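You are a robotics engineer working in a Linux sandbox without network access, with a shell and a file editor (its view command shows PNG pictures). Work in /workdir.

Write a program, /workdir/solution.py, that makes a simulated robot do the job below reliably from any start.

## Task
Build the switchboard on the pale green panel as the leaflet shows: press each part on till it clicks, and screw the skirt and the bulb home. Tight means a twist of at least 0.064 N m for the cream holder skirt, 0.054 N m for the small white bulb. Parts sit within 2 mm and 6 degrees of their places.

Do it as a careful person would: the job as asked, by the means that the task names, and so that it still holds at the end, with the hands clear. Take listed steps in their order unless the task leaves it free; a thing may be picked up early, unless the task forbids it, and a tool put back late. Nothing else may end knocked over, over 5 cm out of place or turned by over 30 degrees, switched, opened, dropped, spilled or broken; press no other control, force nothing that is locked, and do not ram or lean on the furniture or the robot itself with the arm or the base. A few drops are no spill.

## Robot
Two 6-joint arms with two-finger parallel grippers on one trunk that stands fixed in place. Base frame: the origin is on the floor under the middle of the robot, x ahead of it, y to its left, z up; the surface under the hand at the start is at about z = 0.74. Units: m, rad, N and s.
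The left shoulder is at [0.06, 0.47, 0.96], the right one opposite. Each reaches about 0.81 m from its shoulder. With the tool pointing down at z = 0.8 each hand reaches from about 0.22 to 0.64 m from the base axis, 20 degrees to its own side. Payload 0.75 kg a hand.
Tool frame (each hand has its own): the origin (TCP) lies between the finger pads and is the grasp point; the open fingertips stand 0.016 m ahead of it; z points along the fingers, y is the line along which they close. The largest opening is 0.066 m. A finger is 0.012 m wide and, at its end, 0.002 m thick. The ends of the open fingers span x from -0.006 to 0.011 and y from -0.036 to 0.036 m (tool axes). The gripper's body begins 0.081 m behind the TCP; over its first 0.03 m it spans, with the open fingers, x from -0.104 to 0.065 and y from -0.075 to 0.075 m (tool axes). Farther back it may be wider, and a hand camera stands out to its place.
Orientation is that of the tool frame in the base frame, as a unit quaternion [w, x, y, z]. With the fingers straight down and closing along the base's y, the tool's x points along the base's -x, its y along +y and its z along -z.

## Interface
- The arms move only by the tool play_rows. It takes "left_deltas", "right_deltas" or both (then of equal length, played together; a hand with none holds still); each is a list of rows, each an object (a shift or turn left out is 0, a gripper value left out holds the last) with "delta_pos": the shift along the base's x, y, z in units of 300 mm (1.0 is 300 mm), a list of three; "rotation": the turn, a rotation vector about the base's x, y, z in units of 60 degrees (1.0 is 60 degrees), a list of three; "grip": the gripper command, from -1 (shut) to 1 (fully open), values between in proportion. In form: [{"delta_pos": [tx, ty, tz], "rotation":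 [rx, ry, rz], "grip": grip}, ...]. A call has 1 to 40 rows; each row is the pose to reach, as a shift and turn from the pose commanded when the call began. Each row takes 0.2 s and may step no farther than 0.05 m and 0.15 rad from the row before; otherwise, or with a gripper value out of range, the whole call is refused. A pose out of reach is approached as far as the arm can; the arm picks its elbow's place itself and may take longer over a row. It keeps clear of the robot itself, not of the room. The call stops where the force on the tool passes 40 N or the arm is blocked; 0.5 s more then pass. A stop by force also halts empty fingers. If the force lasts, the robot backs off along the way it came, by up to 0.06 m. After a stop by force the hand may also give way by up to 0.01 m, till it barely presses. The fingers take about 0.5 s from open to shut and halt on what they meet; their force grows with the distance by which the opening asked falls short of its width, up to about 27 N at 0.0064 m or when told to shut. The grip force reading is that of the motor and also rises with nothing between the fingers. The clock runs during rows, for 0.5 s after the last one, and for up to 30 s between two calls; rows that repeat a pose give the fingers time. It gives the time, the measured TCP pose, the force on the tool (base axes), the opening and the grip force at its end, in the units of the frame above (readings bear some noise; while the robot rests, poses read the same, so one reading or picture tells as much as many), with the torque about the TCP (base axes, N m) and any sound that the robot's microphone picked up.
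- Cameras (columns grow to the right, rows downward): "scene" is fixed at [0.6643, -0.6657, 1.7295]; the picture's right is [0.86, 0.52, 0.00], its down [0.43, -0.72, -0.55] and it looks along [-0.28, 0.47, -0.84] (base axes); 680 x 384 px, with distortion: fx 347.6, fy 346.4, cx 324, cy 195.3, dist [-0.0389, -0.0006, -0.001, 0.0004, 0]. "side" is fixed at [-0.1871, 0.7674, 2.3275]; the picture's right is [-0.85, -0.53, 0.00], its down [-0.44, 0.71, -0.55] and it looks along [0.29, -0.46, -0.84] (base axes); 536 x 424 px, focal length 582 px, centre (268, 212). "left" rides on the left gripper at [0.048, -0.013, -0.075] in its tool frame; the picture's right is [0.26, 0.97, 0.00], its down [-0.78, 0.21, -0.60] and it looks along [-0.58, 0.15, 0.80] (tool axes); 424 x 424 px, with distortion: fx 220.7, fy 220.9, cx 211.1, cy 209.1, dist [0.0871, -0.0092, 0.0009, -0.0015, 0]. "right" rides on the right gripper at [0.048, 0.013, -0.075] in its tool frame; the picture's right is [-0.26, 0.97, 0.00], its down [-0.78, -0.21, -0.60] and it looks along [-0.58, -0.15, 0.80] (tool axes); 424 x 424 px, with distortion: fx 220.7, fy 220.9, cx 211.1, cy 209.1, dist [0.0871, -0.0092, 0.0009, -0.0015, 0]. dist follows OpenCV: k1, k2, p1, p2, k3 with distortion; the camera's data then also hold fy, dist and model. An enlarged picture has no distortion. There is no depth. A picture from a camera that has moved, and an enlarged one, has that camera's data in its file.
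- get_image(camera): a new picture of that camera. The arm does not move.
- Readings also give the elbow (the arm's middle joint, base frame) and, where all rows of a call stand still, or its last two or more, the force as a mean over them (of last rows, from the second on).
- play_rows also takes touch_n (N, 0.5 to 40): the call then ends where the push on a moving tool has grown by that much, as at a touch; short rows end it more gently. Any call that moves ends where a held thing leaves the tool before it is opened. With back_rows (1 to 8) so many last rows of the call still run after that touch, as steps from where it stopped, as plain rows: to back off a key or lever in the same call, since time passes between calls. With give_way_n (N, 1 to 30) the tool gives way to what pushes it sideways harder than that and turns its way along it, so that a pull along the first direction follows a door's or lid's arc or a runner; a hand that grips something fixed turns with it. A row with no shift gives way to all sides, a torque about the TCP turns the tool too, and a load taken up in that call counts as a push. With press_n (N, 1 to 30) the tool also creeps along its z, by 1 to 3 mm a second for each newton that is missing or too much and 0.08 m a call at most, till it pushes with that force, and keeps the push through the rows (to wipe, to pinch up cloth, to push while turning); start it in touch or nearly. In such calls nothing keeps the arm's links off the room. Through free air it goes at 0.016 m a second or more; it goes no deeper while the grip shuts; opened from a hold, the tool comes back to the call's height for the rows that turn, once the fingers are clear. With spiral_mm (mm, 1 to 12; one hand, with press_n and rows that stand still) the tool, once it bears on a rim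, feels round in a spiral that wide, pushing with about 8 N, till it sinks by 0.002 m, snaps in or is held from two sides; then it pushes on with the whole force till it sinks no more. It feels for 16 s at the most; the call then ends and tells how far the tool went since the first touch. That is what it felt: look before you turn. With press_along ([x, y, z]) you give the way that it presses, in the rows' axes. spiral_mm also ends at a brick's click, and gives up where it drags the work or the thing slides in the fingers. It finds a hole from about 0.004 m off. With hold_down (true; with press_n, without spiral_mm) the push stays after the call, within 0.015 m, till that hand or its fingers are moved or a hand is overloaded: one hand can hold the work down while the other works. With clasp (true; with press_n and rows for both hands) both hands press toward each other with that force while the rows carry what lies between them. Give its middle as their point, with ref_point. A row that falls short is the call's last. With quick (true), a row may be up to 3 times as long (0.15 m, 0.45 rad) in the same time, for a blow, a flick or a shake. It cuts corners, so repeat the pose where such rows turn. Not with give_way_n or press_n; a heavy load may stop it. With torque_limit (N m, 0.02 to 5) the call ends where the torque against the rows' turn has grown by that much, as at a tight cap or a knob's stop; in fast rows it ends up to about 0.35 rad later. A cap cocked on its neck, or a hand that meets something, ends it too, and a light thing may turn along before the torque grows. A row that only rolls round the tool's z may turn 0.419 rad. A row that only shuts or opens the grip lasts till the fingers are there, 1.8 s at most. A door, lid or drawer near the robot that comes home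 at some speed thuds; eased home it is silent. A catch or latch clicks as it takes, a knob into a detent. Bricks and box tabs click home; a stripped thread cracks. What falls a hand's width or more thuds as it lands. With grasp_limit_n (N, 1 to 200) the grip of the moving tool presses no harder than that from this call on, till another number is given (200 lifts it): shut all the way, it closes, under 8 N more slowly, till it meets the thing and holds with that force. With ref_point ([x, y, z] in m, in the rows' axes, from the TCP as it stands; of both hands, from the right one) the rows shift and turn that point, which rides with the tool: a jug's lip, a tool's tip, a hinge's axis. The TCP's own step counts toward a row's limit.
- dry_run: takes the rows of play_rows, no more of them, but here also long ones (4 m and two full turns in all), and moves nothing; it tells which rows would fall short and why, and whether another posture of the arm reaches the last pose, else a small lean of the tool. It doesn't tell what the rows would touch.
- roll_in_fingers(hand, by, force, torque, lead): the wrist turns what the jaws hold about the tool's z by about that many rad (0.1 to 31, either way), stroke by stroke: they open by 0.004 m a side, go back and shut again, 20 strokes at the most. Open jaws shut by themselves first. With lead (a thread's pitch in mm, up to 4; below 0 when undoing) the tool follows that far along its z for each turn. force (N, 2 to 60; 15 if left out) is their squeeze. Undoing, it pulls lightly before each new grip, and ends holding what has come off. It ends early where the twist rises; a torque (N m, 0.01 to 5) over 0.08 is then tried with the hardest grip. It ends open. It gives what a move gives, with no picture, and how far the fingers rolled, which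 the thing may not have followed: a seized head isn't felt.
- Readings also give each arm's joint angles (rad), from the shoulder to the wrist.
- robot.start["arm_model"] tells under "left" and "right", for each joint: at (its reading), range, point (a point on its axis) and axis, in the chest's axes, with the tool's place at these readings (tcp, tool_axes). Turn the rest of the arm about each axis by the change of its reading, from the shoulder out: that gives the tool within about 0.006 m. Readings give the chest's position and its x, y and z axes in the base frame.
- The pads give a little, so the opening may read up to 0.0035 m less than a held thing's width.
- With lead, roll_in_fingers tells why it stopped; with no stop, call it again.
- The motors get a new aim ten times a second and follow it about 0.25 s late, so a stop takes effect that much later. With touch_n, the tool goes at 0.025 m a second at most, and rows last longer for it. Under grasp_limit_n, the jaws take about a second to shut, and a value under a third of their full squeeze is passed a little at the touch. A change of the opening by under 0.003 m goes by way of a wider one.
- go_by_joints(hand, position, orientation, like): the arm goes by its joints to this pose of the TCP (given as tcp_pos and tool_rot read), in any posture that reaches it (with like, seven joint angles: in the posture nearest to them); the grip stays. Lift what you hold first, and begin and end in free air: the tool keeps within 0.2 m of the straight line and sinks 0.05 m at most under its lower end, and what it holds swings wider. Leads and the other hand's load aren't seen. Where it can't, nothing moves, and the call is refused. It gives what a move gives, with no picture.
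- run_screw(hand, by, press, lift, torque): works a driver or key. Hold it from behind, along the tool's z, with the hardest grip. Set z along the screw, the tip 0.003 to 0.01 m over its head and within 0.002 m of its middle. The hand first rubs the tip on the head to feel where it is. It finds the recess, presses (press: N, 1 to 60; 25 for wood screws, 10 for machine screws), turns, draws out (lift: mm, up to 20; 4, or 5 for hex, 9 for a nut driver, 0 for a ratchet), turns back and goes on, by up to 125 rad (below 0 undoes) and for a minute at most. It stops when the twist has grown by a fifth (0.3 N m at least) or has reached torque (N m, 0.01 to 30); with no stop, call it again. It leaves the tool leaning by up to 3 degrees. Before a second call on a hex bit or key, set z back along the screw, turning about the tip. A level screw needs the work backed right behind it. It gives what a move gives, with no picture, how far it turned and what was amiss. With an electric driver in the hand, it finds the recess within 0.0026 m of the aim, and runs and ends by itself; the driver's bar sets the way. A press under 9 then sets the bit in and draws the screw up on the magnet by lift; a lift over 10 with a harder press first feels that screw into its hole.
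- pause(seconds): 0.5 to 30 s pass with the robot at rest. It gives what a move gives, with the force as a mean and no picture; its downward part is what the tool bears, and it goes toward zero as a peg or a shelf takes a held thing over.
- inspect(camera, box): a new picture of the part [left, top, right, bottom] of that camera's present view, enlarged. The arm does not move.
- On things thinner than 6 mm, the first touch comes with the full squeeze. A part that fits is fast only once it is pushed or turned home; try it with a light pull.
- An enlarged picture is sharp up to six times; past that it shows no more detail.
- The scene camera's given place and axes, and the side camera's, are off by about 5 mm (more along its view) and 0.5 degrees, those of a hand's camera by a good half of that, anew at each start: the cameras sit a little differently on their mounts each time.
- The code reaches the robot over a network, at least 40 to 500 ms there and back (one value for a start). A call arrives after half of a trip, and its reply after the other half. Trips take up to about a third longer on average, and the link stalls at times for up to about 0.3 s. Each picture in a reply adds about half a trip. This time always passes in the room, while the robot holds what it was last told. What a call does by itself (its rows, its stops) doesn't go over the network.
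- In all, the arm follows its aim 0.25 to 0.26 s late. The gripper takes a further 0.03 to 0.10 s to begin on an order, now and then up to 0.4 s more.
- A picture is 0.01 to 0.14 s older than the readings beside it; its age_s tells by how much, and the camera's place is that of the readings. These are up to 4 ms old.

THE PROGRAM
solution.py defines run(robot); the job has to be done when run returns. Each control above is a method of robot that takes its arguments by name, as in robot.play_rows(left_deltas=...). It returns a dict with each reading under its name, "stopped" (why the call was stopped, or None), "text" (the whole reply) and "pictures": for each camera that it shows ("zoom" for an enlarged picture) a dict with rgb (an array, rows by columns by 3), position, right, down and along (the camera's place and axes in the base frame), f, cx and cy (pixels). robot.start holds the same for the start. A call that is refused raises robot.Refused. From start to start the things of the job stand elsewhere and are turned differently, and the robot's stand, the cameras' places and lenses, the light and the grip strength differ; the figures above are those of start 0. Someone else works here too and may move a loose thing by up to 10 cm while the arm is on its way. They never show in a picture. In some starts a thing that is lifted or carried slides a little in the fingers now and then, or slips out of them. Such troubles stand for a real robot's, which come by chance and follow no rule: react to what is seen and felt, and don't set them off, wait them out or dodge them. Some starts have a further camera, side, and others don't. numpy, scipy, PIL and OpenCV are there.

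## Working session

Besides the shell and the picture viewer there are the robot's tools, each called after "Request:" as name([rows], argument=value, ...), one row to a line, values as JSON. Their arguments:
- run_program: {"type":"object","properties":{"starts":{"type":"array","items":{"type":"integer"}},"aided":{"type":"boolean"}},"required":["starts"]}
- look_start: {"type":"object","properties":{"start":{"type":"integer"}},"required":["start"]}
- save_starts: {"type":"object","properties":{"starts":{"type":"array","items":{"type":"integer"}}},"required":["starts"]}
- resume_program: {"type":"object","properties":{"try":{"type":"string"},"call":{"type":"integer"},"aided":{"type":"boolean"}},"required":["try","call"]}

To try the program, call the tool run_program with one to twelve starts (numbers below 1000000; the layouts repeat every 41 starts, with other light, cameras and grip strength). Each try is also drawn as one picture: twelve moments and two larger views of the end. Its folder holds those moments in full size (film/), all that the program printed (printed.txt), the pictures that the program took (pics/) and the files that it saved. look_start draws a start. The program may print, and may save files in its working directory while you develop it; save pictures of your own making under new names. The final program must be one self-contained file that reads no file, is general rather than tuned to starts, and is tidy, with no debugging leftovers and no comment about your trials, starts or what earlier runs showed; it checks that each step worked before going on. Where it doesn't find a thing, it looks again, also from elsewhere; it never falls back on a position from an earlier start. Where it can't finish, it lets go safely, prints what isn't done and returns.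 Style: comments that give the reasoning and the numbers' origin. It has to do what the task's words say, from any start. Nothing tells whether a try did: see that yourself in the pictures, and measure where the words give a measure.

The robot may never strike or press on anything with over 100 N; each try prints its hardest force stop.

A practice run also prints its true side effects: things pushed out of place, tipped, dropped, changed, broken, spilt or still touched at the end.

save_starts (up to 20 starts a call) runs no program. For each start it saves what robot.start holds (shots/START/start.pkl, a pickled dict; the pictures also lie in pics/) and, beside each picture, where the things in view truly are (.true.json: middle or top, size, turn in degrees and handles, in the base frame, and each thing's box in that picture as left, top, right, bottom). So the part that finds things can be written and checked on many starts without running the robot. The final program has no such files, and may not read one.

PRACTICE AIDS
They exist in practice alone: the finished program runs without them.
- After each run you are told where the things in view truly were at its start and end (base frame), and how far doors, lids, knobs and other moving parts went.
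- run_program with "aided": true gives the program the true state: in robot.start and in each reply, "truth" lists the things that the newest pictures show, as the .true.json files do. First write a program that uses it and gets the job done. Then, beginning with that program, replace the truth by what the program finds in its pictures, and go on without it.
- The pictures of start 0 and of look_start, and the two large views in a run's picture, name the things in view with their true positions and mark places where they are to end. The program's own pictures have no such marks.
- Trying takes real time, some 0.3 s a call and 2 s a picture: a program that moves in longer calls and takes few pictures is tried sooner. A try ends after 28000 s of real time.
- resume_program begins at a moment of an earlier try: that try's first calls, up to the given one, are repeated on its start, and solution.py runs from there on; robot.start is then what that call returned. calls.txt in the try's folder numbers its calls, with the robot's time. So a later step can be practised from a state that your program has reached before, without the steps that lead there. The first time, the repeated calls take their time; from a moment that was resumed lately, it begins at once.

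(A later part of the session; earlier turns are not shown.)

```bash
cd /workdir && cat src/a_geometry.py src/b_arm.py
```

```text
import itertools

import cv2
import numpy as np
from scipy.optimize import least_squares
from scipy.spatial.transform import Rotation

MM = 0.001
DEG = np.pi / 180
UP = np.array([0.0, 0.0, 1.0])


# ---------------------------------------------------------------------------------------------
# Poses and pictures
# ---------------------------------------------------------------------------------------------

def spin(axis, angle):
    """Turn about the x (0), y (1) or z (2) axis; `angle` may be an array."""
    angle = np.asarray(angle, float)
    i, j = (axis + 1) % 3, (axis + 2) % 3
    m = np.zeros(angle.shape + (3, 3))
    m[..., axis, axis] = 1
    m[..., i, i] = m[..., j, j] = np.cos(angle)
    m[..., j, i] = np.sin(angle)
    m[..., i, j] = -m[..., j, i]
    return m


def turn(vector):
    return Rotation.from_rotvec(vector).as_matrix()


def turn_vector(matrix):
    return Rotation.from_matrix(matrix).as_rotvec()


def frame(rotation=np.eye(3), position=(0, 0, 0)):
    """4 x 4 pose; both arguments may carry leading array axes."""
    rotation, position = np.asarray(rotation, float), np.asarray(position, float)
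    t = np.zeros(np.broadcast_shapes(rotation.shape[:-2], position.shape[:-1]) + (4, 4))
    t[..., :3, :3], t[..., :3, 3], t[..., 3, 3] = rotation, position, 1
    return t


def inverse(t):
    back = np.swapaxes(t[..., :3, :3], -1, -2)
    return frame(back, -(back @ t[..., :3, 3:])[..., 0])


def carry(t, points):
    """Points (n x 3) taken through one pose or through a stack of poses."""
    return np.asarray(points, float) @ np.swapaxes(t[..., :3, :3], -1, -2) + t[..., None, :3, 3]


def carry_faces(t, faces):
    return carry(t, faces.reshape(-1, 3)).reshape(-1, 4, 3)


def shifted(t, offset):
    return frame(t[..., :3, :3], t[..., :3, 3] + offset)


def unit(v):
    v = np.asarray(v, float)
    return v / np.maximum(np.linalg.norm(v, axis=-1, keepdims=True), 1e-12)


def angle_between(a, b):
    return np.arccos(np.clip(np.sum(unit(a) * unit(b), -1), -1, 1))


def gap(a, b):
    """Distance and angle from one pose to another."""
    return (np.linalg.norm(a[:3, 3] - b[:3, 3]),
            np.linalg.norm(turn_vector(a[:3, :3] @ b[:3, :3].T)))


def blend(a, b, share):
    rotation = turn(share * turn_vector(b[:3, :3] @ a[:3, :3].T)) @ a[:3, :3]
    return frame(rotation, a[:3, 3] + share * (b[:3, 3] - a[:3, 3]))


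def camera_pose(picture):
    u, _, vt = np.linalg.svd(np.array([picture[k] for k in ("right", "down", "along")]).T)
    return frame(u @ vt, picture["position"])


class View:
    """An enlarged picture (these have no distortion) with the pose of its camera."""

    def __init__(self, picture, pose):
        self.rgb = np.asarray(picture["rgb"])
        self.f = float(picture["f"])
        self.centre = np.array([picture["cx"], picture["cy"]], float)
        self.size = np.array(self.rgb.shape[1::-1])
        self.pose = pose

    @property
    def eye(self):
        return self.pose[:3, 3]

    def project(self, points):
        """Pixels and depths of points in the base frame."""
        c = (points - self.eye) @ self.pose[:3, :3]
        depth = np.maximum(c[..., 2], 1e-4)
        return c[..., :2] * (self.f / depth)[..., None] + self.centre, depth

    def contains(self, pixels, margin=0):
        return ((pixels >= margin) & (pixels <= self.size - 1 - margin)).all(-1)

    def rays(self, pixels):
        flat = (np.asarray(pixels, float) - self.centre) / self.f
        return np.concatenate([flat, np.ones_like(flat[..., :1])], -1) @ self.pose[:3, :3].T

    def on_level(self, pixels, z):
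        """Where the pixels' rays meet the level plane at height z."""
        rays = self.rays(pixels)
        return self.eye + rays * ((z - self.eye[2]) / np.minimum(rays[..., 2], -1e-6))[..., None]
# ---------------------------------------------------------------------------------------------
# The arms
# ---------------------------------------------------------------------------------------------

# Link lengths from robot.start["arm_model"]. The left arm is the right one with joints 1, 4 and
# 6 counted the other way round, so one set of formulas serves both.
UPPER_ARM, ELBOW_BEND = np.hypot(0.06, 0.3), np.arctan2(0.06, 0.3)
FOREARM, HAND = 0.3, 0.1998
# The joints' ranges, less room for calibration offsets and lag. The elbow and the wrist pitch
# also keep off their straight positions, where friction alone reads as 40 N.
JOINT_LOW = np.array([-2.9, -1.7, 0.74, -2.9, 0.25, -2.9])
JOINT_HIGH = np.array([2.9, 1.16, 2.9, 2.9, 2.1, 2.9])
# Half the dead band that friction gives each joint, and the sag under the arm's weight, as
# small steps up and down show them. They only start the running estimate in Arm.
PLAY = np.array([0.17, 1.1, 0.55, 0.35, 0.3, 0.2]) * DEG
SAG = np.array([0.0, 0.2, 1.0, 0.0, -0.5, 0.0]) * DEG
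# The servos' stiffness in N m a radian: pressing on the board showed about 290 for the shoulder,
# and the others stand to it as is usual for this kind of arm.
STIFFNESS = np.array([45, 290, 250, 11, 40, 11])
DOWNWARD = np.diag([-1.0, 1.0, -1.0])
FULL_OPENING = 0.066


def forward(q, shoulder):
    """Tool pose(s) at joint angles q."""
    q = np.moveaxis(np.asarray(q, float), -1, 0)
    upper, fore = q[1] + ELBOW_BEND, q[1] + q[2]
    out = UPPER_ARM * np.sin(upper) + FOREARM * np.sin(fore)
    wrist = np.stack([out * np.cos(q[0]), out * np.sin(q[0]),
                      UPPER_ARM * np.cos(upper) + FOREARM * np.cos(fore)], -1)
    rotation = spin(2, q[0]) @ spin(1, fore) @ spin(2, q[3]) @ spin(1, q[4]) @ spin(2, q[5])
    return frame(rotation, shoulder + wrist + HAND * rotation[..., 2])


def backward(tool, shoulder):
    """Joint angles (elbow up, wrist pitched down) for tool pose(s); too far gives a straight arm."""
    x, y, z = np.moveaxis(tool[..., :3, 3] - HAND * tool[..., :3, 2] - shoulder, -1, 0)
    cosine = (x * x + y * y + z * z - UPPER_ARM ** 2 - FOREARM ** 2) / (2 * UPPER_ARM * FOREARM)
    elbow = np.arccos(np.clip(cosine, -1, 1))
    upper = (np.arctan2(np.hypot(x, y), z)
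             - np.arctan2(FOREARM * np.sin(elbow), UPPER_ARM + FOREARM * np.cos(elbow)))
    waist = np.arctan2(y, x)
    m = np.swapaxes(spin(2, waist) @ spin(1, upper + elbow), -1, -2) @ tool[..., :3, :3]
    return np.stack([waist, upper - ELBOW_BEND, elbow + ELBOW_BEND,
                     np.arctan2(m[..., 1, 2], m[..., 0, 2]),
                     np.arccos(np.clip(m[..., 2, 2], -1, 1)),
                     np.arctan2(m[..., 2, 1], -m[..., 2, 0])], -1)


def grip_for(opening):
    return float(np.clip(2 * opening / FULL_OPENING - 1, -1, 1))


class Trouble(Exception):
    """A step has gone wrong in a way that another try may put right."""


class Arm:
    """One arm, addressed in true joint angles: the readings plus the calibrated offsets."""

    def __init__(self, robot, name):
        self.robot, self.name = robot, name
        self.side = 1 if name == "left" else -1
        start = robot.start
        self.shoulder = np.array(start["arm_model"][name]["point"][1]) + start["chest position"]
        self.lens, self.snaps, self.pops = start["pictures"][name], 0, 0
        self.note(start)
        self.given_mount = inverse(self.read_pose) @ camera_pose(self.lens)
        self.mount = self.given_mount
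        self.offsets = np.zeros(6)
        self.base = np.eye(4)
        self.aim = self.read.copy()
        self.grip = 1.0
        # A joint that last moved in direction s rests at aim + sag - s * play. A Kalman filter
        # a joint keeps (sag, play) up to date.
        self.lag = np.stack([SAG, PLAY], -1)
        self.lag_doubt = np.array([np.diag([0.7 * DEG, 0.3 * w]) ** 2 for w in PLAY])

    def note(self, reply):
        """Take over the readings of a reply."""
        def value(key):
            return np.array(reply[f"{self.name}_{key}"], float)

        rotation = Rotation.from_quat(np.roll(value("tool_rot"), -1)).as_matrix()
        self.read_pose = frame(rotation, value("tcp_pos"))
        self.read = backward(self.read_pose, self.shoulder)
        self.force, self.torque = value("ft_force"), value("wrist_torque")
        self.width, self.squeeze = float(value("width")), float(value("finger_force"))
        self.reply = reply
        self.listen(reply)

    def listen(self, reply):
        """A catch snaps as it takes, and pops as it lets go."""
        heard = " ".join(line for line in reply["text"].splitlines() if line.startswith("heard"))
        self.snaps += heard.count("snap")
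        self.pops += heard.count("pop")

    # ----- kinematics

    @property
    def q(self):
        return self.read + self.offsets

    @property
    def pose(self):
        return self.pose_at(self.q)

    def pose_at(self, q):
        return self.base @ forward(q, self.shoulder)

    def joints_for(self, tool):
        return backward(inverse(self.base) @ tool, self.shoulder)

    def room(self, q):
        """How far (rad) joint angles are from the nearest limit; below 0 they are out of range."""
        read = q - self.offsets
        return np.minimum(read - JOINT_LOW, JOINT_HIGH - read).min(-1)

    def jacobian(self, q):
        here, moved = self.pose_at(q), self.pose_at(q + 1e-6 * np.eye(6))
        return np.hstack([moved[:, :3, 3] - here[:3, 3],
                          turn_vector(moved[:, :3, :3] @ here[:3, :3].T)]).T / 1e-6

    # ----- moving

    def play(self, aims, grips=None, **options):
        """Send the joint aims as rows, splitting steps that are too long for one row."""
        grips = [self.grip] * len(aims) if grips is None else grips
        steps, last = [], self.aim
        for aim, grip in zip(aims, grips):
            distance, angle = gap(forward(last, self.shoulder), forward(aim, self.shoulder))
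            count = int(max(distance / 0.046, angle / 0.138)) + 1
            steps += [(last + (aim - last) * (k + 1) / count, grip) for k in range(count)]
            last = aim
        for first in range(0, len(steps), 40):
            origin, rows = forward(self.aim, self.shoulder), []
            for aim, grip in steps[first:first + 40]:
                tool = forward(aim, self.shoulder)
                rotation = turn_vector(tool[:3, :3] @ origin[:3, :3].T)
                rows.append({"delta_pos": ((tool[:3, 3] - origin[:3, 3]) / 0.3).tolist(),
                             "rotation": (rotation / (60 * DEG)).tolist(), "grip": float(grip)})
            self.note(self.robot.play_rows(**{f"{self.name}_deltas": rows}, **options))
            self.aim, self.grip = aim, grip
            if self.reply["stopped"]:
                # The robot has dropped the rest of the rows; it now aims about where it is.
                self.aim = self.read - self.lag[:, 0]
                self.lag_doubt[:, 0, 0] += (0.7 * DEG) ** 2
                return self.reply["stopped"]
            if "out of reach" in self.reply["text"]:
                # The rows fell short, so the robot's aim is no longer known: set it afresh.
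                self.jump(self.q)
                return "out of reach"
        return None

    def aims_for(self, path):
        """Aims that lead each joint by its dead band, and the way each joint moves last."""
        aims, last, ways = [], self.q, np.zeros(6)
        for q in path:
            # Steps under 0.03 degrees are within the readings' noise and keep the old way.
            moving = np.abs(q - last) > 0.03 * DEG
            ways = np.where(moving, np.sign(q - last), ways)
            last = np.where(moving, q, last)
            aims.append(q - self.offsets - self.lag[:, 0] + ways * self.lag[:, 1])
        return aims, ways

    def follow(self, path, rest=1, opening=None):
        """Go through free air along true joint angles, then stand still for `rest` rows."""
        before = self.read
        aims, ways = self.aims_for(path)
        aims += [aims[-1]] * rest
        stopped = self.play(aims, None if opening is None else [grip_for(opening)] * len(aims))
        if stopped:
            raise Trouble(stopped)
        travel = np.linalg.norm((self.read - before)[:5])
        for j in range(6):
            self.lag_doubt[j, 0, 0] += (0.03 * DEG) ** 2 + (min(travel, 0.6) * 0.8 * DEG) ** 2
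            if ways[j] and abs(self.read[j] - before[j]) > 0.15 * DEG:
                h = np.array([1.0, -ways[j]])
                spread = self.lag_doubt[j] @ h
                gain = spread / (h @ spread + (0.13 * DEG) ** 2)
                self.lag[j] += gain * (self.read[j] - self.aim[j] - h @ self.lag[j])
                self.lag_doubt[j] -= np.outer(gain, spread)

    def joint_line(self, start, goal):
        """Joint angles from start to goal, a row apart."""
        fine = start + np.linspace(0, 1, 9)[:, None] * (goal - start)
        tools = self.pose_at(fine)
        distance, angle = np.max([gap(a, b) for a, b in zip(tools, tools[1:])], 0) * 8
        count = int(max(distance / 0.038, angle / 0.115, np.abs(goal - start).max() / 0.2)) + 1
        return [start + (goal - start) * (k + 1) / count for k in range(count)]

    def straight_line(self, start, goal, step=0.02):
        """Joint angles along a straight way of the tool."""
        distance, angle = gap(start, goal)
        count = int(max(distance / step, angle / 0.1)) + 1
        return list(self.joints_for(np.array([blend(start, goal, (k + 1) / count)
                                              for k in range(count)])))

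    def move(self, goal, step=0.02, rest=1):
        self.follow(self.straight_line(self.pose, goal, step), rest)

    def open_to(self, opening, **options):
        """Move the fingers alone; 0 shuts them on what is between them."""
        self.play([self.aim] * 2, [grip_for(opening)] * 2, **options)

    def relax(self):
        """Aim where the arm is, so that it pushes on nothing and won't spring when it lets go."""
        self.play([self.read - self.lag[:, 0]])

    def raised(self, q, height):
        """Joint angles with the tool higher. The shoulder alone does it, which always works."""
        out = np.linalg.norm((self.pose_at(q)[:3, 3] - self.shoulder)[:2])
        return q - np.eye(6)[1] * height / max(out, 0.25)

    def settle(self, goal, within=0.7 * MM, tries=4):
        """Work off what friction left of the way to the goal; gives the distance that remains."""
        for _ in range(tries):
            distance, angle = gap(self.pose, goal)
            if distance < within and angle < 0.8 * DEG:
                break
            self.follow([self.joints_for(goal)])
        return gap(self.pose, goal)[0]

    def jump(self, q):
        """Go by the robot's own joint move, after which the aim is known exactly."""
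        aim = q - self.offsets
        tool = forward(aim, self.shoulder)
        like = np.insert(aim * [-self.side, 1, 1, -self.side, 1, -self.side], 2, 0)
        orientation = np.roll(Rotation.from_matrix(tool[:3, :3]).as_quat(), 1)
        self.note(self.robot.go_by_joints(hand=self.name, position=tool[:3, 3].tolist(),
                                          orientation=orientation.tolist(), like=like.tolist()))
        self.aim = aim

    # ----- looking

    def look(self, points=None, margin=1.15):
        """An enlarged picture round the given points (the whole view without them)."""
        size = self.lens["rgb"].shape[0]
        middle, half = np.full(2, size / 2), size / 2
        if points is not None:
            c = carry(inverse(self.pose @ self.mount), points)
            flat = np.clip(c[:, :2] / np.maximum(c[:, 2:], 1e-3), -1.2, 1.2)
            r2 = (flat ** 2).sum(1, keepdims=True)
            k1, k2 = self.lens["dist"][:2]
            pixels = (flat * (1 + k1 * r2 + k2 * r2 ** 2) * self.lens["f"]
                      + [self.lens["cx"], self.lens["cy"]]).clip(0, size)
            # Enlarging more than six times adds no detail.
            half = np.clip(np.ptp(pixels, axis=0).max() / 2 * margin, size / 12, size / 2)
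            middle = np.clip((pixels.min(0) + pixels.max(0)) / 2, half, size - half)
        box = np.clip(np.round(np.r_[middle - half, middle + half]), 0, size).astype(int)
        reply = self.robot.inspect(camera=self.name, box=box.tolist())
        picture = reply["pictures"]["zoom"]
        self.listen(reply)
        read = backward(camera_pose(picture) @ inverse(self.given_mount), self.shoulder)
        view = View(picture, self.pose_at(read + self.offsets) @ self.mount)
        view.read, view.tool, view.width = read, self.pose_at(read + self.offsets), self.width
        view.screens, view.doubt = carry_faces(view.tool, finger_faces(self.width)), 1.0 * MM
        return view
```

```bash
cd /workdir && cat src/h_work.py src/i_sight.py
```

```text
# ---------------------------------------------------------------------------------------------
# Getting about and looking
# ---------------------------------------------------------------------------------------------

# The leaflet's steps: the part, its seat, how high it sits above the panel, and over what
# depth it slides in (mm).
STEPS = [("breaker", "breaker", 0, 4), ("white base", "white base", 0, 4),
         ("brown base", "brown base", 0, 4), ("white carrier", "white base", 8, 11),
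         ("brown carrier", "brown base", 8, 11), ("switch", "switch 1", 0, 4),
         ("switch", "switch 2", 0, 4), ("switch", "switch 3", 0, 4), ("bush", "bush 1", 0, 4),
         ("bush", "bush 2", 0, 4), ("regulator", "regulator", 0, 4), ("lamp body", "lamp body", 0, 4),
         ("knob", "regulator", 24, 10), ("lens", "lamp body", 17, 8), ("holder", "holder", 0, 4),
         ("outlet base", "outlet base", 0, 4), ("skirt", "holder", 15, 23),
         ("cover", "outlet base", 13, 7), ("bulb", "holder", 18.5, 20)]


def square(middle, half_x, half_y):
    return middle + np.array([(a * half_x, b * half_y, 0) for a in (-1, 1) for b in (-1, 1)])


class Eyes:
    """Moves the hands through free air and keeps the picture of the room up to date."""

    def __init__(self, robot):
        self.robot, self.arms = robot, [Arm(robot, name) for name in ("right", "left")]
        self.kinds, self.rng = part_kinds(), np.random.default_rng(0)
        self.wanted = [step[0] for step in STEPS]
        self.active = None
        # The panel stands about here; this only tells the first look where to go.
        self.room = Room(frame(position=(0.41, 0.08, PANEL_Z)))

    # ----- getting about

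    def parked(self, arm):
        return arm.joints_for(frame(spin(2, 0.3 * arm.side) @ DOWNWARD, (0.3, 0.55 * arm.side, 1.0)))

    def travel(self, arm, goal, opening=None, hold=None, rest=1):
        """Take the arm, and what it holds, to joint angles, with the other arm parked."""
        if self.active not in (arm, None):
            self.travel(self.active, self.parked(self.active), rest=0)
        self.active = arm
        points = hand_at(max(arm.width, opening or 0))
        if hold:
            points = np.vstack([points, hold.spots[::2]])
        solids = self.room.solids(arm, hold and hold.thing)
        arm.follow(find_way(arm, goal, points, solids), rest, opening)

    def nearest_arm(self, point):
        """The arm whose shoulder is nearer, with 8 cm allowed for the one that is at work."""
        return min(self.arms, key=lambda arm: np.linalg.norm(arm.shoulder - point) - 0.08 * (arm is self.active))

    def view_of(self, arm, target, half, distances, sight=-UP):
        """Look at a square round the target, as nearly along the line of sight as the room allows."""
        q, tools, sights = aimed_poses(arm, target, distances, self.rng, 4000, 70 * DEG)
        order = np.argsort(angle_between(sights, sight) + 0.12 * np.abs(q - arm.q).sum(1))[:200]
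        order = order[clearance(tools[order], hand_at(FULL_OPENING), self.room.solids(arm)) > 25 * MM]
        if not len(order):
            return None
        self.travel(arm, q[order[0]], FULL_OPENING)
        return arm.look(target + half * np.r_[np.eye(3), -np.eye(3)], 1.0)

    # ----- calibrating

    def find_panel(self):
        for y in (0, -0.12, 0.12, -0.06, 0.06, -0.2, 0.2):
            target = np.array([0.44, y, PANEL_Z])
            view = self.view_of(self.nearest_arm(target), target, 0.19, (0.3, 0.36))
            match = view and match_dots(view)
            if match:
                return frame(position=(view.on_level(match[1], PANEL_Z) - DOTS[match[0]]).mean(0))
        raise Trouble("the panel is not to be seen")

    def sight_panel(self, arm, count=12):
        """Look at the panel's dots from postures that differ as much as they can."""
        middle = carry(self.room.panel, DOTS).mean(0)
        q, tools, _ = aimed_poses(arm, middle, (0.21, 0.36), self.rng, 6000)
        # The arm is not calibrated yet and may be 3 cm from where it is thought to be.
        q = q[clearance(tools, HAND_BODY, self.room.solids(arm), 0.04) > 0.035]
        q = q[clearance(arm.pose_at(q), fingers_at(FULL_OPENING), self.room.solids(arm), 0.04) > 0.035]
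        chosen = [0]
        while len(chosen) < count:
            apart = np.linalg.norm((q[:, None] - q[chosen]) * [3, 3, 2, 1.5, 1.5, 0.5], axis=2)
            chosen.append(apart.min(1).argmax())
        for posture in sorted(q[chosen], key=lambda posture: posture[5] * -np.sign(arm.q[5])):
            self.travel(arm, posture, rest=2)
            view = arm.look(square(middle, 0.085, 0.125), 1.0)
            match = match_dots(view)
            if match:
                yield (arm, view, *match)

    def calibrate(self):
        for arm in self.arms:
            arm.jump(self.parked(arm))
        self.room = Room(self.find_panel())
        sightings = []
        for arm in sorted(self.arms, key=lambda arm: arm is not self.active):
            own = list(self.sight_panel(arm))
            if len(own) < 8:
                own += self.sight_panel(arm)
            if len(own) < 6:
                raise Trouble(f"the {arm.name} hand sees too little of the panel")
            sightings += own
        panel, misfit = calibrate(sightings)
        log('cal', len(sightings), panel[:3, 3], turn_vector(panel[:3, :3]) / DEG, misfit * 1e3)  #DEV
        if misfit > 1.5 * MM:
            raise Trouble("the arms could not be calibrated")
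        self.room = Room(panel)

    # ----- finding parts

    def update(self, views, near=None, within=np.inf):
        """Replace the loose things near a point by those that the views show there."""
        room = self.room
        room.things = [t for t in room.things
                       if t.seated or near is not None and np.linalg.norm((t.middle - near)[:2]) > within]
        kinds = {name: self.kinds[name] for name in dict.fromkeys(self.wanted)}
        found = find_things(views, room, kinds, self.rng, near, within + 25 * MM)
        room.things += found
        show_found(self, views, found)  #DEV
        return found

    def survey(self):
        """Look over the whole table, row by row, on a lattice that differs each time."""
        lattice = [(x, y, 0) for k, y in enumerate(np.arange(-0.58, 0.4, 0.16))
                   for x in (-0.09, 0.07, 0.23)[::(-1) ** k]]
        targets = carry(self.room.panel, lattice + self.rng.uniform(-0.02, 0.02, 3) * [1, 1, 0])
        targets[:, 2], views = BOARD_Z, []
        for arm in sorted(self.arms, key=lambda arm: arm is not self.active):
            own = targets[targets[:, 1] * arm.side > 0][::-arm.side]
            views += [self.view_of(arm, target, 0.13, (0.28, 0.33)) for target in own]
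        views = [view for view in views if view]
        leaflet = find_leaflet(views, self.room.panel)
        if leaflet is not None:
            self.room.leaflet, self.room.leaflet_doubt = leaflet, np.zeros(3)
        self.update(views)
        self.room.unseen = []

    def look_round(self, point, half, distances, within):
        """Look at a place from above and from aside, and take over what lies there."""
        arm = self.nearest_arm(point)
        aslant = spin(2, self.rng.choice([-1, 1]) * 60 * DEG) @ unit((point - arm.shoulder) * [1, 1, 0])
        views = [self.view_of(arm, point, half, distances, sight) for sight in (-UP, 0.7 * aslant - UP)]
        views = [view for view in views if view]
        return self.update(views, point, within) if views else []

    def search_near(self, point):
        """A part that is moved, or that falls, stays within about 12 cm of where it was."""
        self.look_round(np.r_[point[:2], BOARD_Z], 0.16, (0.27, 0.33), 0.14)

    def examine(self, thing):
        """Look closely at a thing that has been seen from afar; search near by if it has gone."""
        radius = thing.kind.shape.radius
        found = self.look_round(thing.middle, radius + 25 * MM, (0.14, 0.2), 12 * MM + radius / 2)
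        for other in found:
            other.examined = np.linalg.norm(other.middle - thing.middle) < 25 * MM
        self.room.things = [t for t in self.room.things if not (t.examined and t.quality < 0.33)]
        if not any(other.examined for other in found) and thing.quality > 0.3:
            self.search_near(thing.middle)

    def locate(self, name, seat):
        """A loose part of this name, freshly examined."""
        family = next(colours for _, colours in FAMILIES if self.kinds[name].colour in colours)
        for thing in self.room.loose():
            thing.examined = False
        for _ in range(3):
            for _ in range(8):
                loose = self.room.loose()
                named = [t for t in loose if t.name == name]
                if any(t.examined for t in named):
                    return next(t for t in named if t.examined)
                # Failing the name, it may have been taken for another part of its colour.
                named = named or [t for t in loose if t.kind.colour in family and not t.examined and (
                    t.quality < 0.45 or [u.name for u in loose].count(t.name) > self.wanted.count(t.name))]
                if not named:
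                    break
                self.examine(min(named, key=lambda t: np.linalg.norm(t.middle - seat[:3, 3]) - t.quality))
            self.survey()
        raise Trouble(f"the {name} is not to be found")
# ---------------------------------------------------------------------------------------------
# Seeing from close by
# ---------------------------------------------------------------------------------------------

class Hold:
    """A thing in a hand. `grasp` is the tool's pose in the thing's frame."""

    def __init__(self, arm, thing, grasp, width):
        self.arm, self.thing, self.grasp, self.width = arm, thing, grasp, width
        self.share, self.failures = 0.0, 0

    @property
    def pose(self):
        return self.arm.pose @ inverse(self.grasp)

    @property
    def spots(self):
        """Points on the thing, in the tool frame."""
        return carry(inverse(self.grasp), self.thing.kind.shape.spots)

    @property
    def firm(self):
        # The pads give, so the opening reads up to 3.5 mm under the part's width.
        return self.arm.grip < 0 and self.width - 5 * MM < self.arm.width < self.width + 2.5 * MM


def rim(kind, at):
    """A seat's rim, which leaves its part 0.2 mm of play, and the dot in its middle."""
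    half = kind.blocks[0, :1 if kind.shape.rounded else 2] / MM
    return [sweep(["green", (*half + 2.4, 0), (*half + 2.4, 4.2), (*half + 2.2, 4.2), (*half + 0.2, 2),
                   (*half + 0.2, 0)], at), plate("black", *at, 0, 4)]


def best_fit(shape, starts, view, doubt, screens, blurs):
    """The best of the fits from several starting poses, of which the first is the expected one."""
    view.doubt, fits = 0.05 * MM, []
    for start in starts:
        pose, share = fit(shape, start, [view], doubt, [screens], blurs, starts[0])
        fits.append((shifted(pose, view.shift), share))
    return max(fits, key=lambda entry: entry[1])


def around(pose, reach):
    """The pose, and four more that are shifted from it along the diagonals."""
    return shifted(pose, np.r_[[[0, 0, 0]], square(0, reach, reach)])


class Sight(Eyes):
    """Measures parts and seats with the camera of the hand that works on them."""

    def see_lying(self, arm, thing, pose):
        """The pose of a thing under the hand, as this hand's camera has it from here."""
        shape = thing.kind.shape
        view = arm.look(carry(pose, shape.corners), 1.2 + 15 * MM / shape.radius)
        seen, share = best_fit(shape, around(pose, 3 * MM), view, lying_doubt(4, 1.5, 1.5, 4),
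                               np.vstack([view.screens, self.room.screens()]), (2.5, 2, 1.5, 1, 0.7, 0.5, 0.35))
        show('lying', view, [(shape, seen)], 'share %.2f' % share, (seen - pose)[:3, 3] * 1e3)  #DEV
        if share < 0.3:
            raise Trouble(f"the {thing.name} is not where it was")
        return seen

    def see_held(self, hold, view=None):
        """Bring the grasp up to date from the hand's camera."""
        shape = hold.thing.kind.shape
        view = view or hold.arm.look(carry(hold.pose, shape.corners), 1.2 + 8 * MM / shape.radius)

        def search(moves, slide, swivel):
            # Between the fingers a part slides along their faces and swivels about their line.
            axes = np.kron(np.eye(2), view.tool[:3, :3])
            spread = np.r_[np.array([slide, 1, slide]) * MM, np.array([2, swivel, 2]) * DEG]
            moves = np.array(list(moves), float)
            starts = (view.tool @ frame(spin(1, moves[:, 3] * DEG), PINCH + moves[:, :3] * MM)
                      @ frame(position=-PINCH) @ inverse(hold.grasp))
            return best_fit(shape, starts, view, axes @ np.diag(spread ** 2) @ axes.T, view.screens,
                            (2, 1.5, 1, 0.7, 0.5, 0.35, 0.25))

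        seen, share = search([(0, 0, 0, 0), (0, 2, 0, 0), (0, -2, 0, 0), (3, 0, 0, 0), (-3, 0, 0, 0),
                              (0, 0, 3, 0), (0, 0, -3, 0)], 2.5, 6)
        if share < max(0.45, 0.8 * hold.share):
            far = search(itertools.product((0, -4, 4, -8, 8), (0,), (0, -4, 4, 8), (0, -14, 14, -28, 28)), 7, 20)
            log('    wide %.2f -> %.2f' % (share, far[1]))  #DEV
            if far[1] > share + 0.08:
                seen, share = far
        show('held', view, [(shape, seen)], 'share %.2f w %.1f' % (share, hold.arm.width * 1e3), change(inverse(hold.grasp), inverse(view.tool) @ seen, shape))  #DEV
        if share < 0.3:
            raise Trouble(f"the {hold.thing.name} is not in the fingers as it should be")
        hold.grasp, hold.share = inverse(seen) @ view.tool, share

    def panel_shape(self, point, reach, without=None):
        """The rims, dots and seated parts round a point, in the panel's frame."""
        to_panel, sweeps = inverse(self.room.panel), []
        local = carry(to_panel, point[None])[0]
        for name, seat, height, _ in STEPS:
            if height == 0 and np.linalg.norm(np.array(SEATS[seat]) * MM - local[:2]) < reach:
                sweeps += rim(self.kinds[name], SEATS[seat])
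        for thing in self.room.things:
            place = (to_panel @ thing.pose)[:3, 3]
            if thing.seated and thing is not without and np.linalg.norm((place - local)[:2]) < reach:
                sweeps += [(faces + place, *rest) for faces, *rest in thing.kind.shape.sweeps]
        return Shape(*sweeps)

    def see_panel(self, view, point, thing, pose):
        """The motion from where the panel is thought to be to where this view has it.

        The thing at the given pose hides some of it.
        """
        panel, shape = self.room.panel, self.panel_shape(point, 85 * MM, thing)
        screens = np.vstack([view.screens, carry_faces(pose, thing.kind.shape.faces)])
        seen, share = best_fit(shape, around(panel, 1.8 * MM), view, lying_doubt(3, 1.5, 0.7, 1), screens,
                               (2, 1.4, 1, 0.7, 0.5, 0.35))
        motion = seen @ inverse(panel)
        show('panel', view, [(shape, seen)], 'share %.2f' % share, (carry(motion, point[None])[0] - point) * 1e3, turn_vector(motion[:3, :3]) / DEG, screens=screens)  #DEV
        if share < 0.3:
            raise Trouble("the seat is not to be made out")
        return motion

    def see_both(self, hold, seat):
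        """The grasp and the seat from one picture, so that the arm's own errors drop out."""
        shape, point = hold.thing.kind.shape, seat[:3, 3]
        rims = square(point, *[shape.radius + 15 * MM] * 2)
        view = hold.arm.look(np.vstack([carry(hold.pose, shape.corners), rims]), 1.1)
        self.see_held(hold, view)
        return self.see_panel(view, point, hold.thing, view.tool @ inverse(hold.grasp)) @ seat

    def see_seated(self, arm, thing, seat):
        """The seat as this hand has it from here, and the thing's pose counted from that."""
        shape, point = thing.kind.shape, seat[:3, 3]
        rims = square(np.r_[point[:2], PANEL_Z], *[shape.radius + 15 * MM] * 2)
        view = arm.look(np.vstack([carry(thing.pose, shape.corners), rims]), 1.1)
        motion = self.see_panel(view, point, thing, thing.pose)
        starts = shifted(motion @ thing.pose, np.array([0, -3, 3, 6])[:, None] * MM * UP)
        screens = np.vstack([view.screens, carry_faces(motion, self.room.screens(thing))])
        seen, share = best_fit(shape, starts, view, lying_doubt(0.7, 4, 3, 2), screens, (2, 1.4, 1, 0.7, 0.5, 0.35))
        show('seated', view, [(shape, seen)], 'share %.2f' % share, (inverse(motion @ seat) @ seen)[:3, 3] * 1e3, turn_vector((inverse(motion @ seat) @ seen)[:3, :3]) / DEG, screens=screens)  #DEV
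        if share < 0.25:
            raise Trouble(f"the {thing.name} is not to be seen in its seat")
        return motion @ seat, inverse(motion @ seat) @ seen

    def find_panel_again(self):
        """Measure the whole panel anew, in case the board has been pushed."""
        panel, middle = self.room.panel, carry(self.room.panel, DOTS).mean(0)
        view = self.view_of(self.nearest_arm(middle), middle, 0.14, (0.26, 0.32))
        if view:
            shape = self.panel_shape(middle, 0.3)
            starts = np.r_[around(panel, 4 * MM), around(panel, 9 * MM)[1:]]
            seen, share = best_fit(shape, starts, view, lying_doubt(10, 0.5, 0.1, 3), view.screens,
                                   (4, 3, 2, 1.4, 1, 0.7, 0.5))
            show('again', view, [(shape, seen)], 'share %.2f' % share, (seen - panel)[:3, 3] * 1e3)  #DEV
            if share > 0.35:
                self.room.move_panel(seen @ inverse(panel), middle)
```

```bash
cd /workdir && cat src/j_hands.py src/k_screw.py src/l_job.py
```

```text
# ---------------------------------------------------------------------------------------------
# Handling the parts
# ---------------------------------------------------------------------------------------------

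# Grip forces in N: one that closes slowly on a seated part, and the value that lifts the limit.
GENTLE, HARDEST = 7, 200


class Hands(Sight):
    """Takes parts, sets them down and presses them on."""

    hold = None
    # How many catches should be holding by now.
    due = 0

    @property
    def loose_catches(self):
        return self.due - sum(arm.snaps - arm.pops for arm in self.arms)

    def hover_over(self, arm, tool, way, least, points, solids):
        """The lowest pose along a way from the tool's that leaves room to arrive from aside."""
        poses = shifted(tool, (least + np.array([0, 0.012, 0.025, 0.04]))[:, None] * way)
        room = clearance(poses, points, solids, 12 * MM) - (arm.room(arm.joints_for(poses)) < 0)
        return poses[room.argmax()]

    def come_over(self, arm, tool, opening):
        hover = self.hover_over(arm, tool, way_out(tool), 30 * MM, hand_at(opening), self.room.solids(arm))
        self.travel(arm, arm.joints_for(hover), opening)

    def come_down(self, arm, tool):
        arm.move(shifted(tool, 18 * MM * way_out(tool)), 0.008)
        arm.move(tool, 0.006)
        left = arm.settle(tool, 1 * MM)
        log('  at', (arm.pose - tool)[:3, 3] * 1e3, arm.force)  #DEV
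        if left > 4 * MM:
            raise Trouble("the fingers have met something")

    def let_go(self, arm, opening):
        arm.open_to(opening, grasp_limit_n=HARDEST)
        self.hold = None
        arm.move(shifted(arm.pose, 30 * MM * way_out(arm.pose)), 0.008)

    def take(self, arm, thing, pose, grasp, width):
        self.come_over(arm, pose @ grasp, width + TAKING_GAP)
        thing.pose = self.see_lying(arm, thing, pose)
        self.come_down(arm, thing.pose @ grasp)
        arm.open_to(0)
        self.hold = hold = Hold(arm, thing, inverse(thing.pose) @ arm.pose, width)
        if hold.firm:
            arm.move(shifted(arm.pose, 25 * MM * UP), 0.01)
        if not hold.firm:
            raise Trouble(f"the {thing.name} is not in the fingers")
        self.see_held(hold)

    def bring(self, hold, goal, height):
        """Carry the thing to at least this height over its goal."""
        arm = hold.arm
        hover = self.hover_over(arm, goal @ hold.grasp, UP, height, np.vstack([hand_at(arm.width), hold.spots]),
                                self.room.solids(arm, hold.thing))
        self.travel(arm, arm.joints_for(hover), hold=hold)
        if not hold.firm:
            raise Trouble(f"the {hold.thing.name} has left the fingers")

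    def check_grasp(self, hold, goal, planned):
        """A part that has slid on the way may need the hand where it can't be."""
        distance, angle = gap(hold.grasp, planned)
        if distance > 2.5 * MM or angle > 4 * DEG:
            cost = rate_poses(hold.arm, (goal @ hold.grasp)[None], np.array([hold.width + LEAVING_GAP]),
                              self.room.solids(hold.arm, hold.thing))
            if not np.isfinite(cost[0]):
                raise Trouble(f"the {hold.thing.name} has slid in the fingers")

    def set_down(self, hold, place):
        arm, planned = hold.arm, hold.grasp
        self.bring(hold, place, 20 * MM)
        # A part that can't be made out in the fingers is put down as it was last seen.
        if hold.failures < 3:
            self.see_held(hold)
            self.check_grasp(hold, place, planned)
        tool = place @ hold.grasp
        arm.move(shifted(tool, 6 * MM * UP), 0.008)
        # Aiming 1.5 mm too low makes sure of the touch, at a force of 2 to 3 N.
        arm.move(shifted(tool, -1.5 * MM * UP), 0.003)
        log('  down', (arm.pose - tool)[:3, 3] * 1e3, arm.force)  #DEV
        hold.thing.pose = place
        self.let_go(arm, hold.width + TAKING_GAP)

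    def line_up(self, hold, seat, depth):
        """Bring the thing to 3 mm above the seat's mouth; gives the seat as it is seen there."""
        arm, planned = hold.arm, hold.grasp
        self.bring(hold, seat, depth + 16 * MM)
        seen = self.see_both(hold, seat)
        for _ in range(3):
            self.check_grasp(hold, seat, planned)
            before = seen @ hold.grasp
            mouth = shifted(before, (depth + 4 * MM) * UP)
            arm.move(mouth, 0.006)
            arm.settle(mouth)
            seen = self.see_both(hold, seat)
            if gap(before, seen @ hold.grasp)[0] < 1.5 * MM:
                break
        # Half of what was seen is put down to the arm's errors, half to the board having slid.
        self.room.move_panel(seen @ inverse(seat), seat[:3, 3], 0.5)
        arm.settle(shifted(seen @ hold.grasp, (depth + 3 * MM) * UP))
        state(arm, hold.grasp, seen, 'mouth')  #DEV
        return seen

    def press(self, arm):
        """Push straight down, harder and harder, till all catches hold."""
        # The servos are springs: these aims press with each force in turn.
        slack, give = arm.aim, arm.jacobian(arm.q)[:3].T @ -UP / STIFFNESS
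        z = arm.pose[2, 3]  #DEV
        for force in (4, 8, 12, 16, 20):
            if self.loose_catches <= 0 or arm.play([slack + force * give]):
                break
            log('     F%d dz %.1f' % (force, (arm.pose[2, 3] - z) * 1e3), arm.force)  #DEV
        arm.relax()

    def press_on(self, hold, seat, depth):
        """Slide the part into its seat and press till it clicks."""
        arm, seat = hold.arm, self.line_up(hold, seat, depth)
        snaps = arm.snaps
        try:
            arm.move(seat @ hold.grasp, 0.002, 0)
            state(arm, hold.grasp, seat, 'in')  #DEV
            self.press(arm)
            state(arm, hold.grasp, seat, 'relaxed')  #DEV
        finally:
            # Once it has clicked it must not be lifted again: the panel would come with it.
            hold.thing.seated = arm.snaps > snaps
        if not hold.thing.seated:
            raise Trouble(f"the {hold.thing.name} did not click")

    def press_again(self, thing):
        """Take hold of a part in its seat, gently so as not to jolt it, and press it home."""
        grasps, choices = Grasps(thing.kind), []
        openings = grasps.widths + LEAVING_GAP + 2 * MM
        for arm in self.arms:
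            costs, turns = rate_places(arm, thing.kind, thing.pose[None], grasps.poses, openings,
                                       self.room.solids(arm, thing))
            k = (costs[0] + grasps.costs).argmin()
            choices.append((costs[0, k] + grasps.costs[k] + (arm is not self.active), arm,
                            thing.kind.turns[turns[0, k]] @ grasps.poses[k], openings[k]))
        cost, arm, grasp, opening = min(choices, key=lambda choice: choice[0])
        if np.isfinite(cost):
            self.come_over(arm, thing.pose @ grasp, opening)
            seat, astray = self.see_seated(arm, thing, thing.pose)
            self.come_down(arm, shifted(seat @ grasp, max(astray[2, 3], 0) * UP))
            arm.open_to(0, grasp_limit_n=GENTLE)
            arm.open_to(0, grasp_limit_n=HARDEST)
            self.press(arm)
            self.let_go(arm, opening)
# ---------------------------------------------------------------------------------------------
# Screwing
# ---------------------------------------------------------------------------------------------

# For each threaded part: its pitch, and how far above home the thread begins to bite.
THREADS = {"skirt": (2.5 * MM, 5 * MM), "bulb": (3.6 * MM, 9 * MM)}
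# A stroke ends once the twist has grown by this much (N m), well over the 0.064 that is asked.
TIGHT = 0.1
# At this grip (N) the fingers slip at about twice that twist, long before a thread strips.
TWISTING_GRIP = 16
NOTCH = 15 * DEG


class Screwing(Hands):
    """Turns a part about its own axis, so the hand may lean as far as its reach needs."""

    def set_on(self, hold, seat, depth):
        """Lower the part onto the start of its thread."""
        arm, travel = hold.arm, THREADS[hold.thing.name][1]
        seat = self.line_up(hold, seat, depth)
        # Aiming 3 mm too low presses with about 4 N.
        arm.move(shifted(seat @ hold.grasp, (travel - 3 * MM) * UP), 0.002)
        state(arm, hold.grasp, seat, 'on')  #DEV
        if (hold.pose - seat)[2, 3] > travel + 4 * MM:
            raise Trouble(f"the {hold.thing.name} does not go down onto its thread")
        hold.thing.seated = True
        arm.relax()

    def plan_strokes(self, thing, seat):
        """The arm, the grasp at which a stroke begins, its width, and the stroke's angle."""
        grasps, best = Grasps(thing.kind), (np.inf,)
        held = thing.kind.turns[::-1, None] @ grasps.poses
        openings = np.tile(grasps.widths + TAKING_GAP, len(held))
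        for arm in self.arms:
            costs = rate_poses(arm, (seat @ held).reshape(-1, 4, 4), openings, self.room.solids(arm, thing))
            costs = worst = costs.reshape(held.shape[:2]) + grasps.costs
            q = arm.joints_for(seat @ held)
            # From one notch to the next no joint may have to swing round.
            costs = np.where(np.abs(q - np.roll(q, 1, 0)).max(-1) < 3 * NOTCH, costs, np.inf)
            for notches in range(1, 17):
                worst = np.maximum(worst, np.roll(costs, -notches, 0))
                first, k = np.unravel_index(worst.argmin(), worst.shape)
                best = min(best, (worst[first, k] + 30 / notches, arm, held[first, k], grasps.widths[k],
                                  notches * NOTCH), key=lambda choice: choice[0])
        if not np.isfinite(best[0]):
            raise Trouble(f"no hand can turn the {thing.name}")
        log('  strokes', best[1].name, 'cost %.1f lean %.0f angle %.0f' % (best[0], angle_between(best[2][:3, 2], -UP) / DEG, best[4] / DEG))  #DEV
        return best[1:]

    def stroke(self, arm, thing, seat, height, grasp, width, angle):
        """Grip the part and turn it clockwise (back, for an angle below 0).

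        Gives the angle by which the hand turned, and whether the twist stopped it.
        """
        pitch = THREADS[thing.name][0]
        angles = np.linspace(0, angle, int(round(2 * abs(angle) / NOTCH)) + 1)
        poses = seat @ frame(spin(2, -angles)) @ grasp
        arm.settle(shifted(poses[0], height * UP), 1 * MM)
        arm.open_to(0, grasp_limit_n=TWISTING_GRIP)
        hold, start = Hold(arm, thing, grasp, width), arm.pose
        if not hold.firm:
            raise Trouble(f"the fingers miss the {thing.name}")
        # The hand follows the thread, 2 mm ahead of it so that it presses with about 3 N.
        heights = np.maximum(height - pitch * angles / (2 * np.pi), 0) - 2 * MM
        aims, _ = arm.aims_for(arm.joints_for(shifted(poses, heights[:, None] * UP))[1:])
        stopped = arm.play(aims, torque_limit=TIGHT)
        turned = np.abs(angles[np.argmin([gap(arm.pose, pose)[1] for pose in poses])])
        log('   stroke h %.1f turned %.0f dz %.1f tw %.2f w %.1f' % (height * 1e3, turned / DEG, (arm.pose - start)[2, 3] * 1e3, arm.torque @ arm.pose[:3, 2], arm.width * 1e3), arm.torque, arm.force, stopped)  #DEV
        if stopped and "torque" not in stopped:
            raise Trouble(stopped)
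        arm.open_to(width + TAKING_GAP)
        return turned, bool(stopped)

    def screw_home(self, thing, home):
        """Turn till the part is down and the twist has stopped two strokes running."""
        arm, grasp, width, angle = self.plan_strokes(thing, home)
        opening, stops = width + TAKING_GAP, 0
        self.come_over(arm, thing.pose @ grasp, opening)
        seat, astray = self.see_seated(arm, thing, home)
        self.come_down(arm, shifted(seat @ grasp, astray[2, 3] * UP))
        # Four turns are half as many again as the longer thread has.
        for _ in range(int(8 * np.pi / angle) + 3):
            turned, stopped = self.stroke(arm, thing, seat, astray[2, 3], grasp, width, angle)
            height = max(astray[2, 3] - THREADS[thing.name][0] * turned / (2 * np.pi), 0)
            back = np.linspace(turned, 0, int(2 * turned / NOTCH) + 2)
            arm.follow(arm.joints_for(shifted(seat @ frame(spin(2, -back)) @ grasp, height * UP)))
            thing.pose = shifted(home, height * UP)
            seat, astray = self.see_seated(arm, thing, home)
            stops = stops + 1 if stopped else 0
            if stops >= 2 and astray[2, 3] < 2 * MM:
                thing.pose = home
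                return self.let_go(arm, opening)
        raise Trouble(f"the {thing.name} does not come home")
# ---------------------------------------------------------------------------------------------
# The job
# ---------------------------------------------------------------------------------------------

class Job(Screwing):
    """Works through the leaflet's steps, and picks itself up after trouble."""

    def seat_pose(self, step):
        return self.room.panel @ frame(position=np.r_[SEATS[step[1]], step[2]] * MM)

    def persist(self, action, tries):
        """Repeat an action till it tells that it is done, recovering from what goes wrong."""
        trouble = None
        for _ in range(tries):
            try:
                if trouble:
                    self.recover()
                trouble = None
                if action():
                    return
            except (Trouble, self.robot.Refused) as error:
                trouble = error
                log('  TROUBLE', error, where())  #DEV
        raise Trouble(trouble or "it does not come to an end")

    def recover(self):
        """Get clear, and find out how things stand: in the hand, or else under it."""
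        arm, hold = self.active, self.hold
        if hold and hold.firm and not hold.thing.seated:
            hold.failures += 1
            arm.follow([arm.raised(arm.q, 15 * MM)] if arm.pose[2, 3] < PANEL_Z + 0.12 else [arm.q])
            if hold.failures < 3:
                self.see_held(hold)
            return
        point = arm.pose[:3, 3] + PINCH[2] * arm.pose[:3, 2]
        if point[2] < PANEL_Z + 0.09:
            arm.relax()
            self.let_go(arm, arm.width + LEAVING_GAP * (arm.grip == -1))
        self.hold = None
        if hold and not hold.thing.seated:
            self.room.things.remove(hold.thing)
        self.find_panel_again()
        self.search_near(point)

    def advance(self, step):
        """One grasp's worth of a step; tells whether the part is now in its seat."""
        if not self.part:
            if not self.hold:
                thing = self.locate(step[0], self.seat_pose(step))
                self.planner = Planner(self.arms, self.room, thing, self.seat_pose(step), self.rng)
                arm, pose, grasp, width = self.planner.taking()
                self.take(arm, thing, pose, grasp, width)
            hold = self.hold
            # After two failures with one grasp, the part is put down and taken afresh.
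            goal, is_seat = self.planner.placing(hold, self.seat_pose(step), hold.failures < 2)
            if not is_seat:
                return self.set_down(hold, goal)
            try:
                (self.set_on if step[0] in THREADS else self.press_on)(hold, goal, step[3] * MM)
            finally:
                if hold.thing.seated:
                    self.part = hold.thing
                    self.part.pose = shifted(self.seat_pose(step), THREADS.get(step[0], (0, 0))[1] * UP)
            self.let_go(hold.arm, hold.width + LEAVING_GAP)
        return True

    def secure(self, step):
        """Screw the part home or see that it sits; press again where a catch has let go."""
        if step[0] in THREADS:
            self.screw_home(self.part, self.seat_pose(step))
        else:
            self.see_seated(self.active, self.part, self.part.pose)  #DEV
        return True

    def mend(self):
        """Press on this part and then on its neighbours till every catch holds again."""
        tops = [thing for thing in self.room.things if thing.seated and not any(
            other.seated and np.linalg.norm((other.pose - thing.pose)[:2, 3]) < 5 * MM
            and other.pose[2, 3] > thing.pose[2, 3] for other in self.room.things)]
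        tops.sort(key=lambda thing: np.linalg.norm((thing.pose - self.part.pose)[:2, 3]))
        for thing in tops[:1] + tops[:4]:
            if self.loose_catches > 0:
                log('  MEND', self.loose_catches, thing.name)  #DEV
                self.press_again(thing)
        return True

    def do_step(self, step):
        self.part = None
        self.due += step[0] not in THREADS
        self.persist(lambda: self.advance(step), 16)
        self.wanted.remove(step[0])
        self.persist(lambda: self.secure(step), 4)
        self.persist(self.mend, 3)
        if self.loose_catches:
            log('  UNBALANCED', self.loose_catches)  #DEV
            self.due -= self.loose_catches
```

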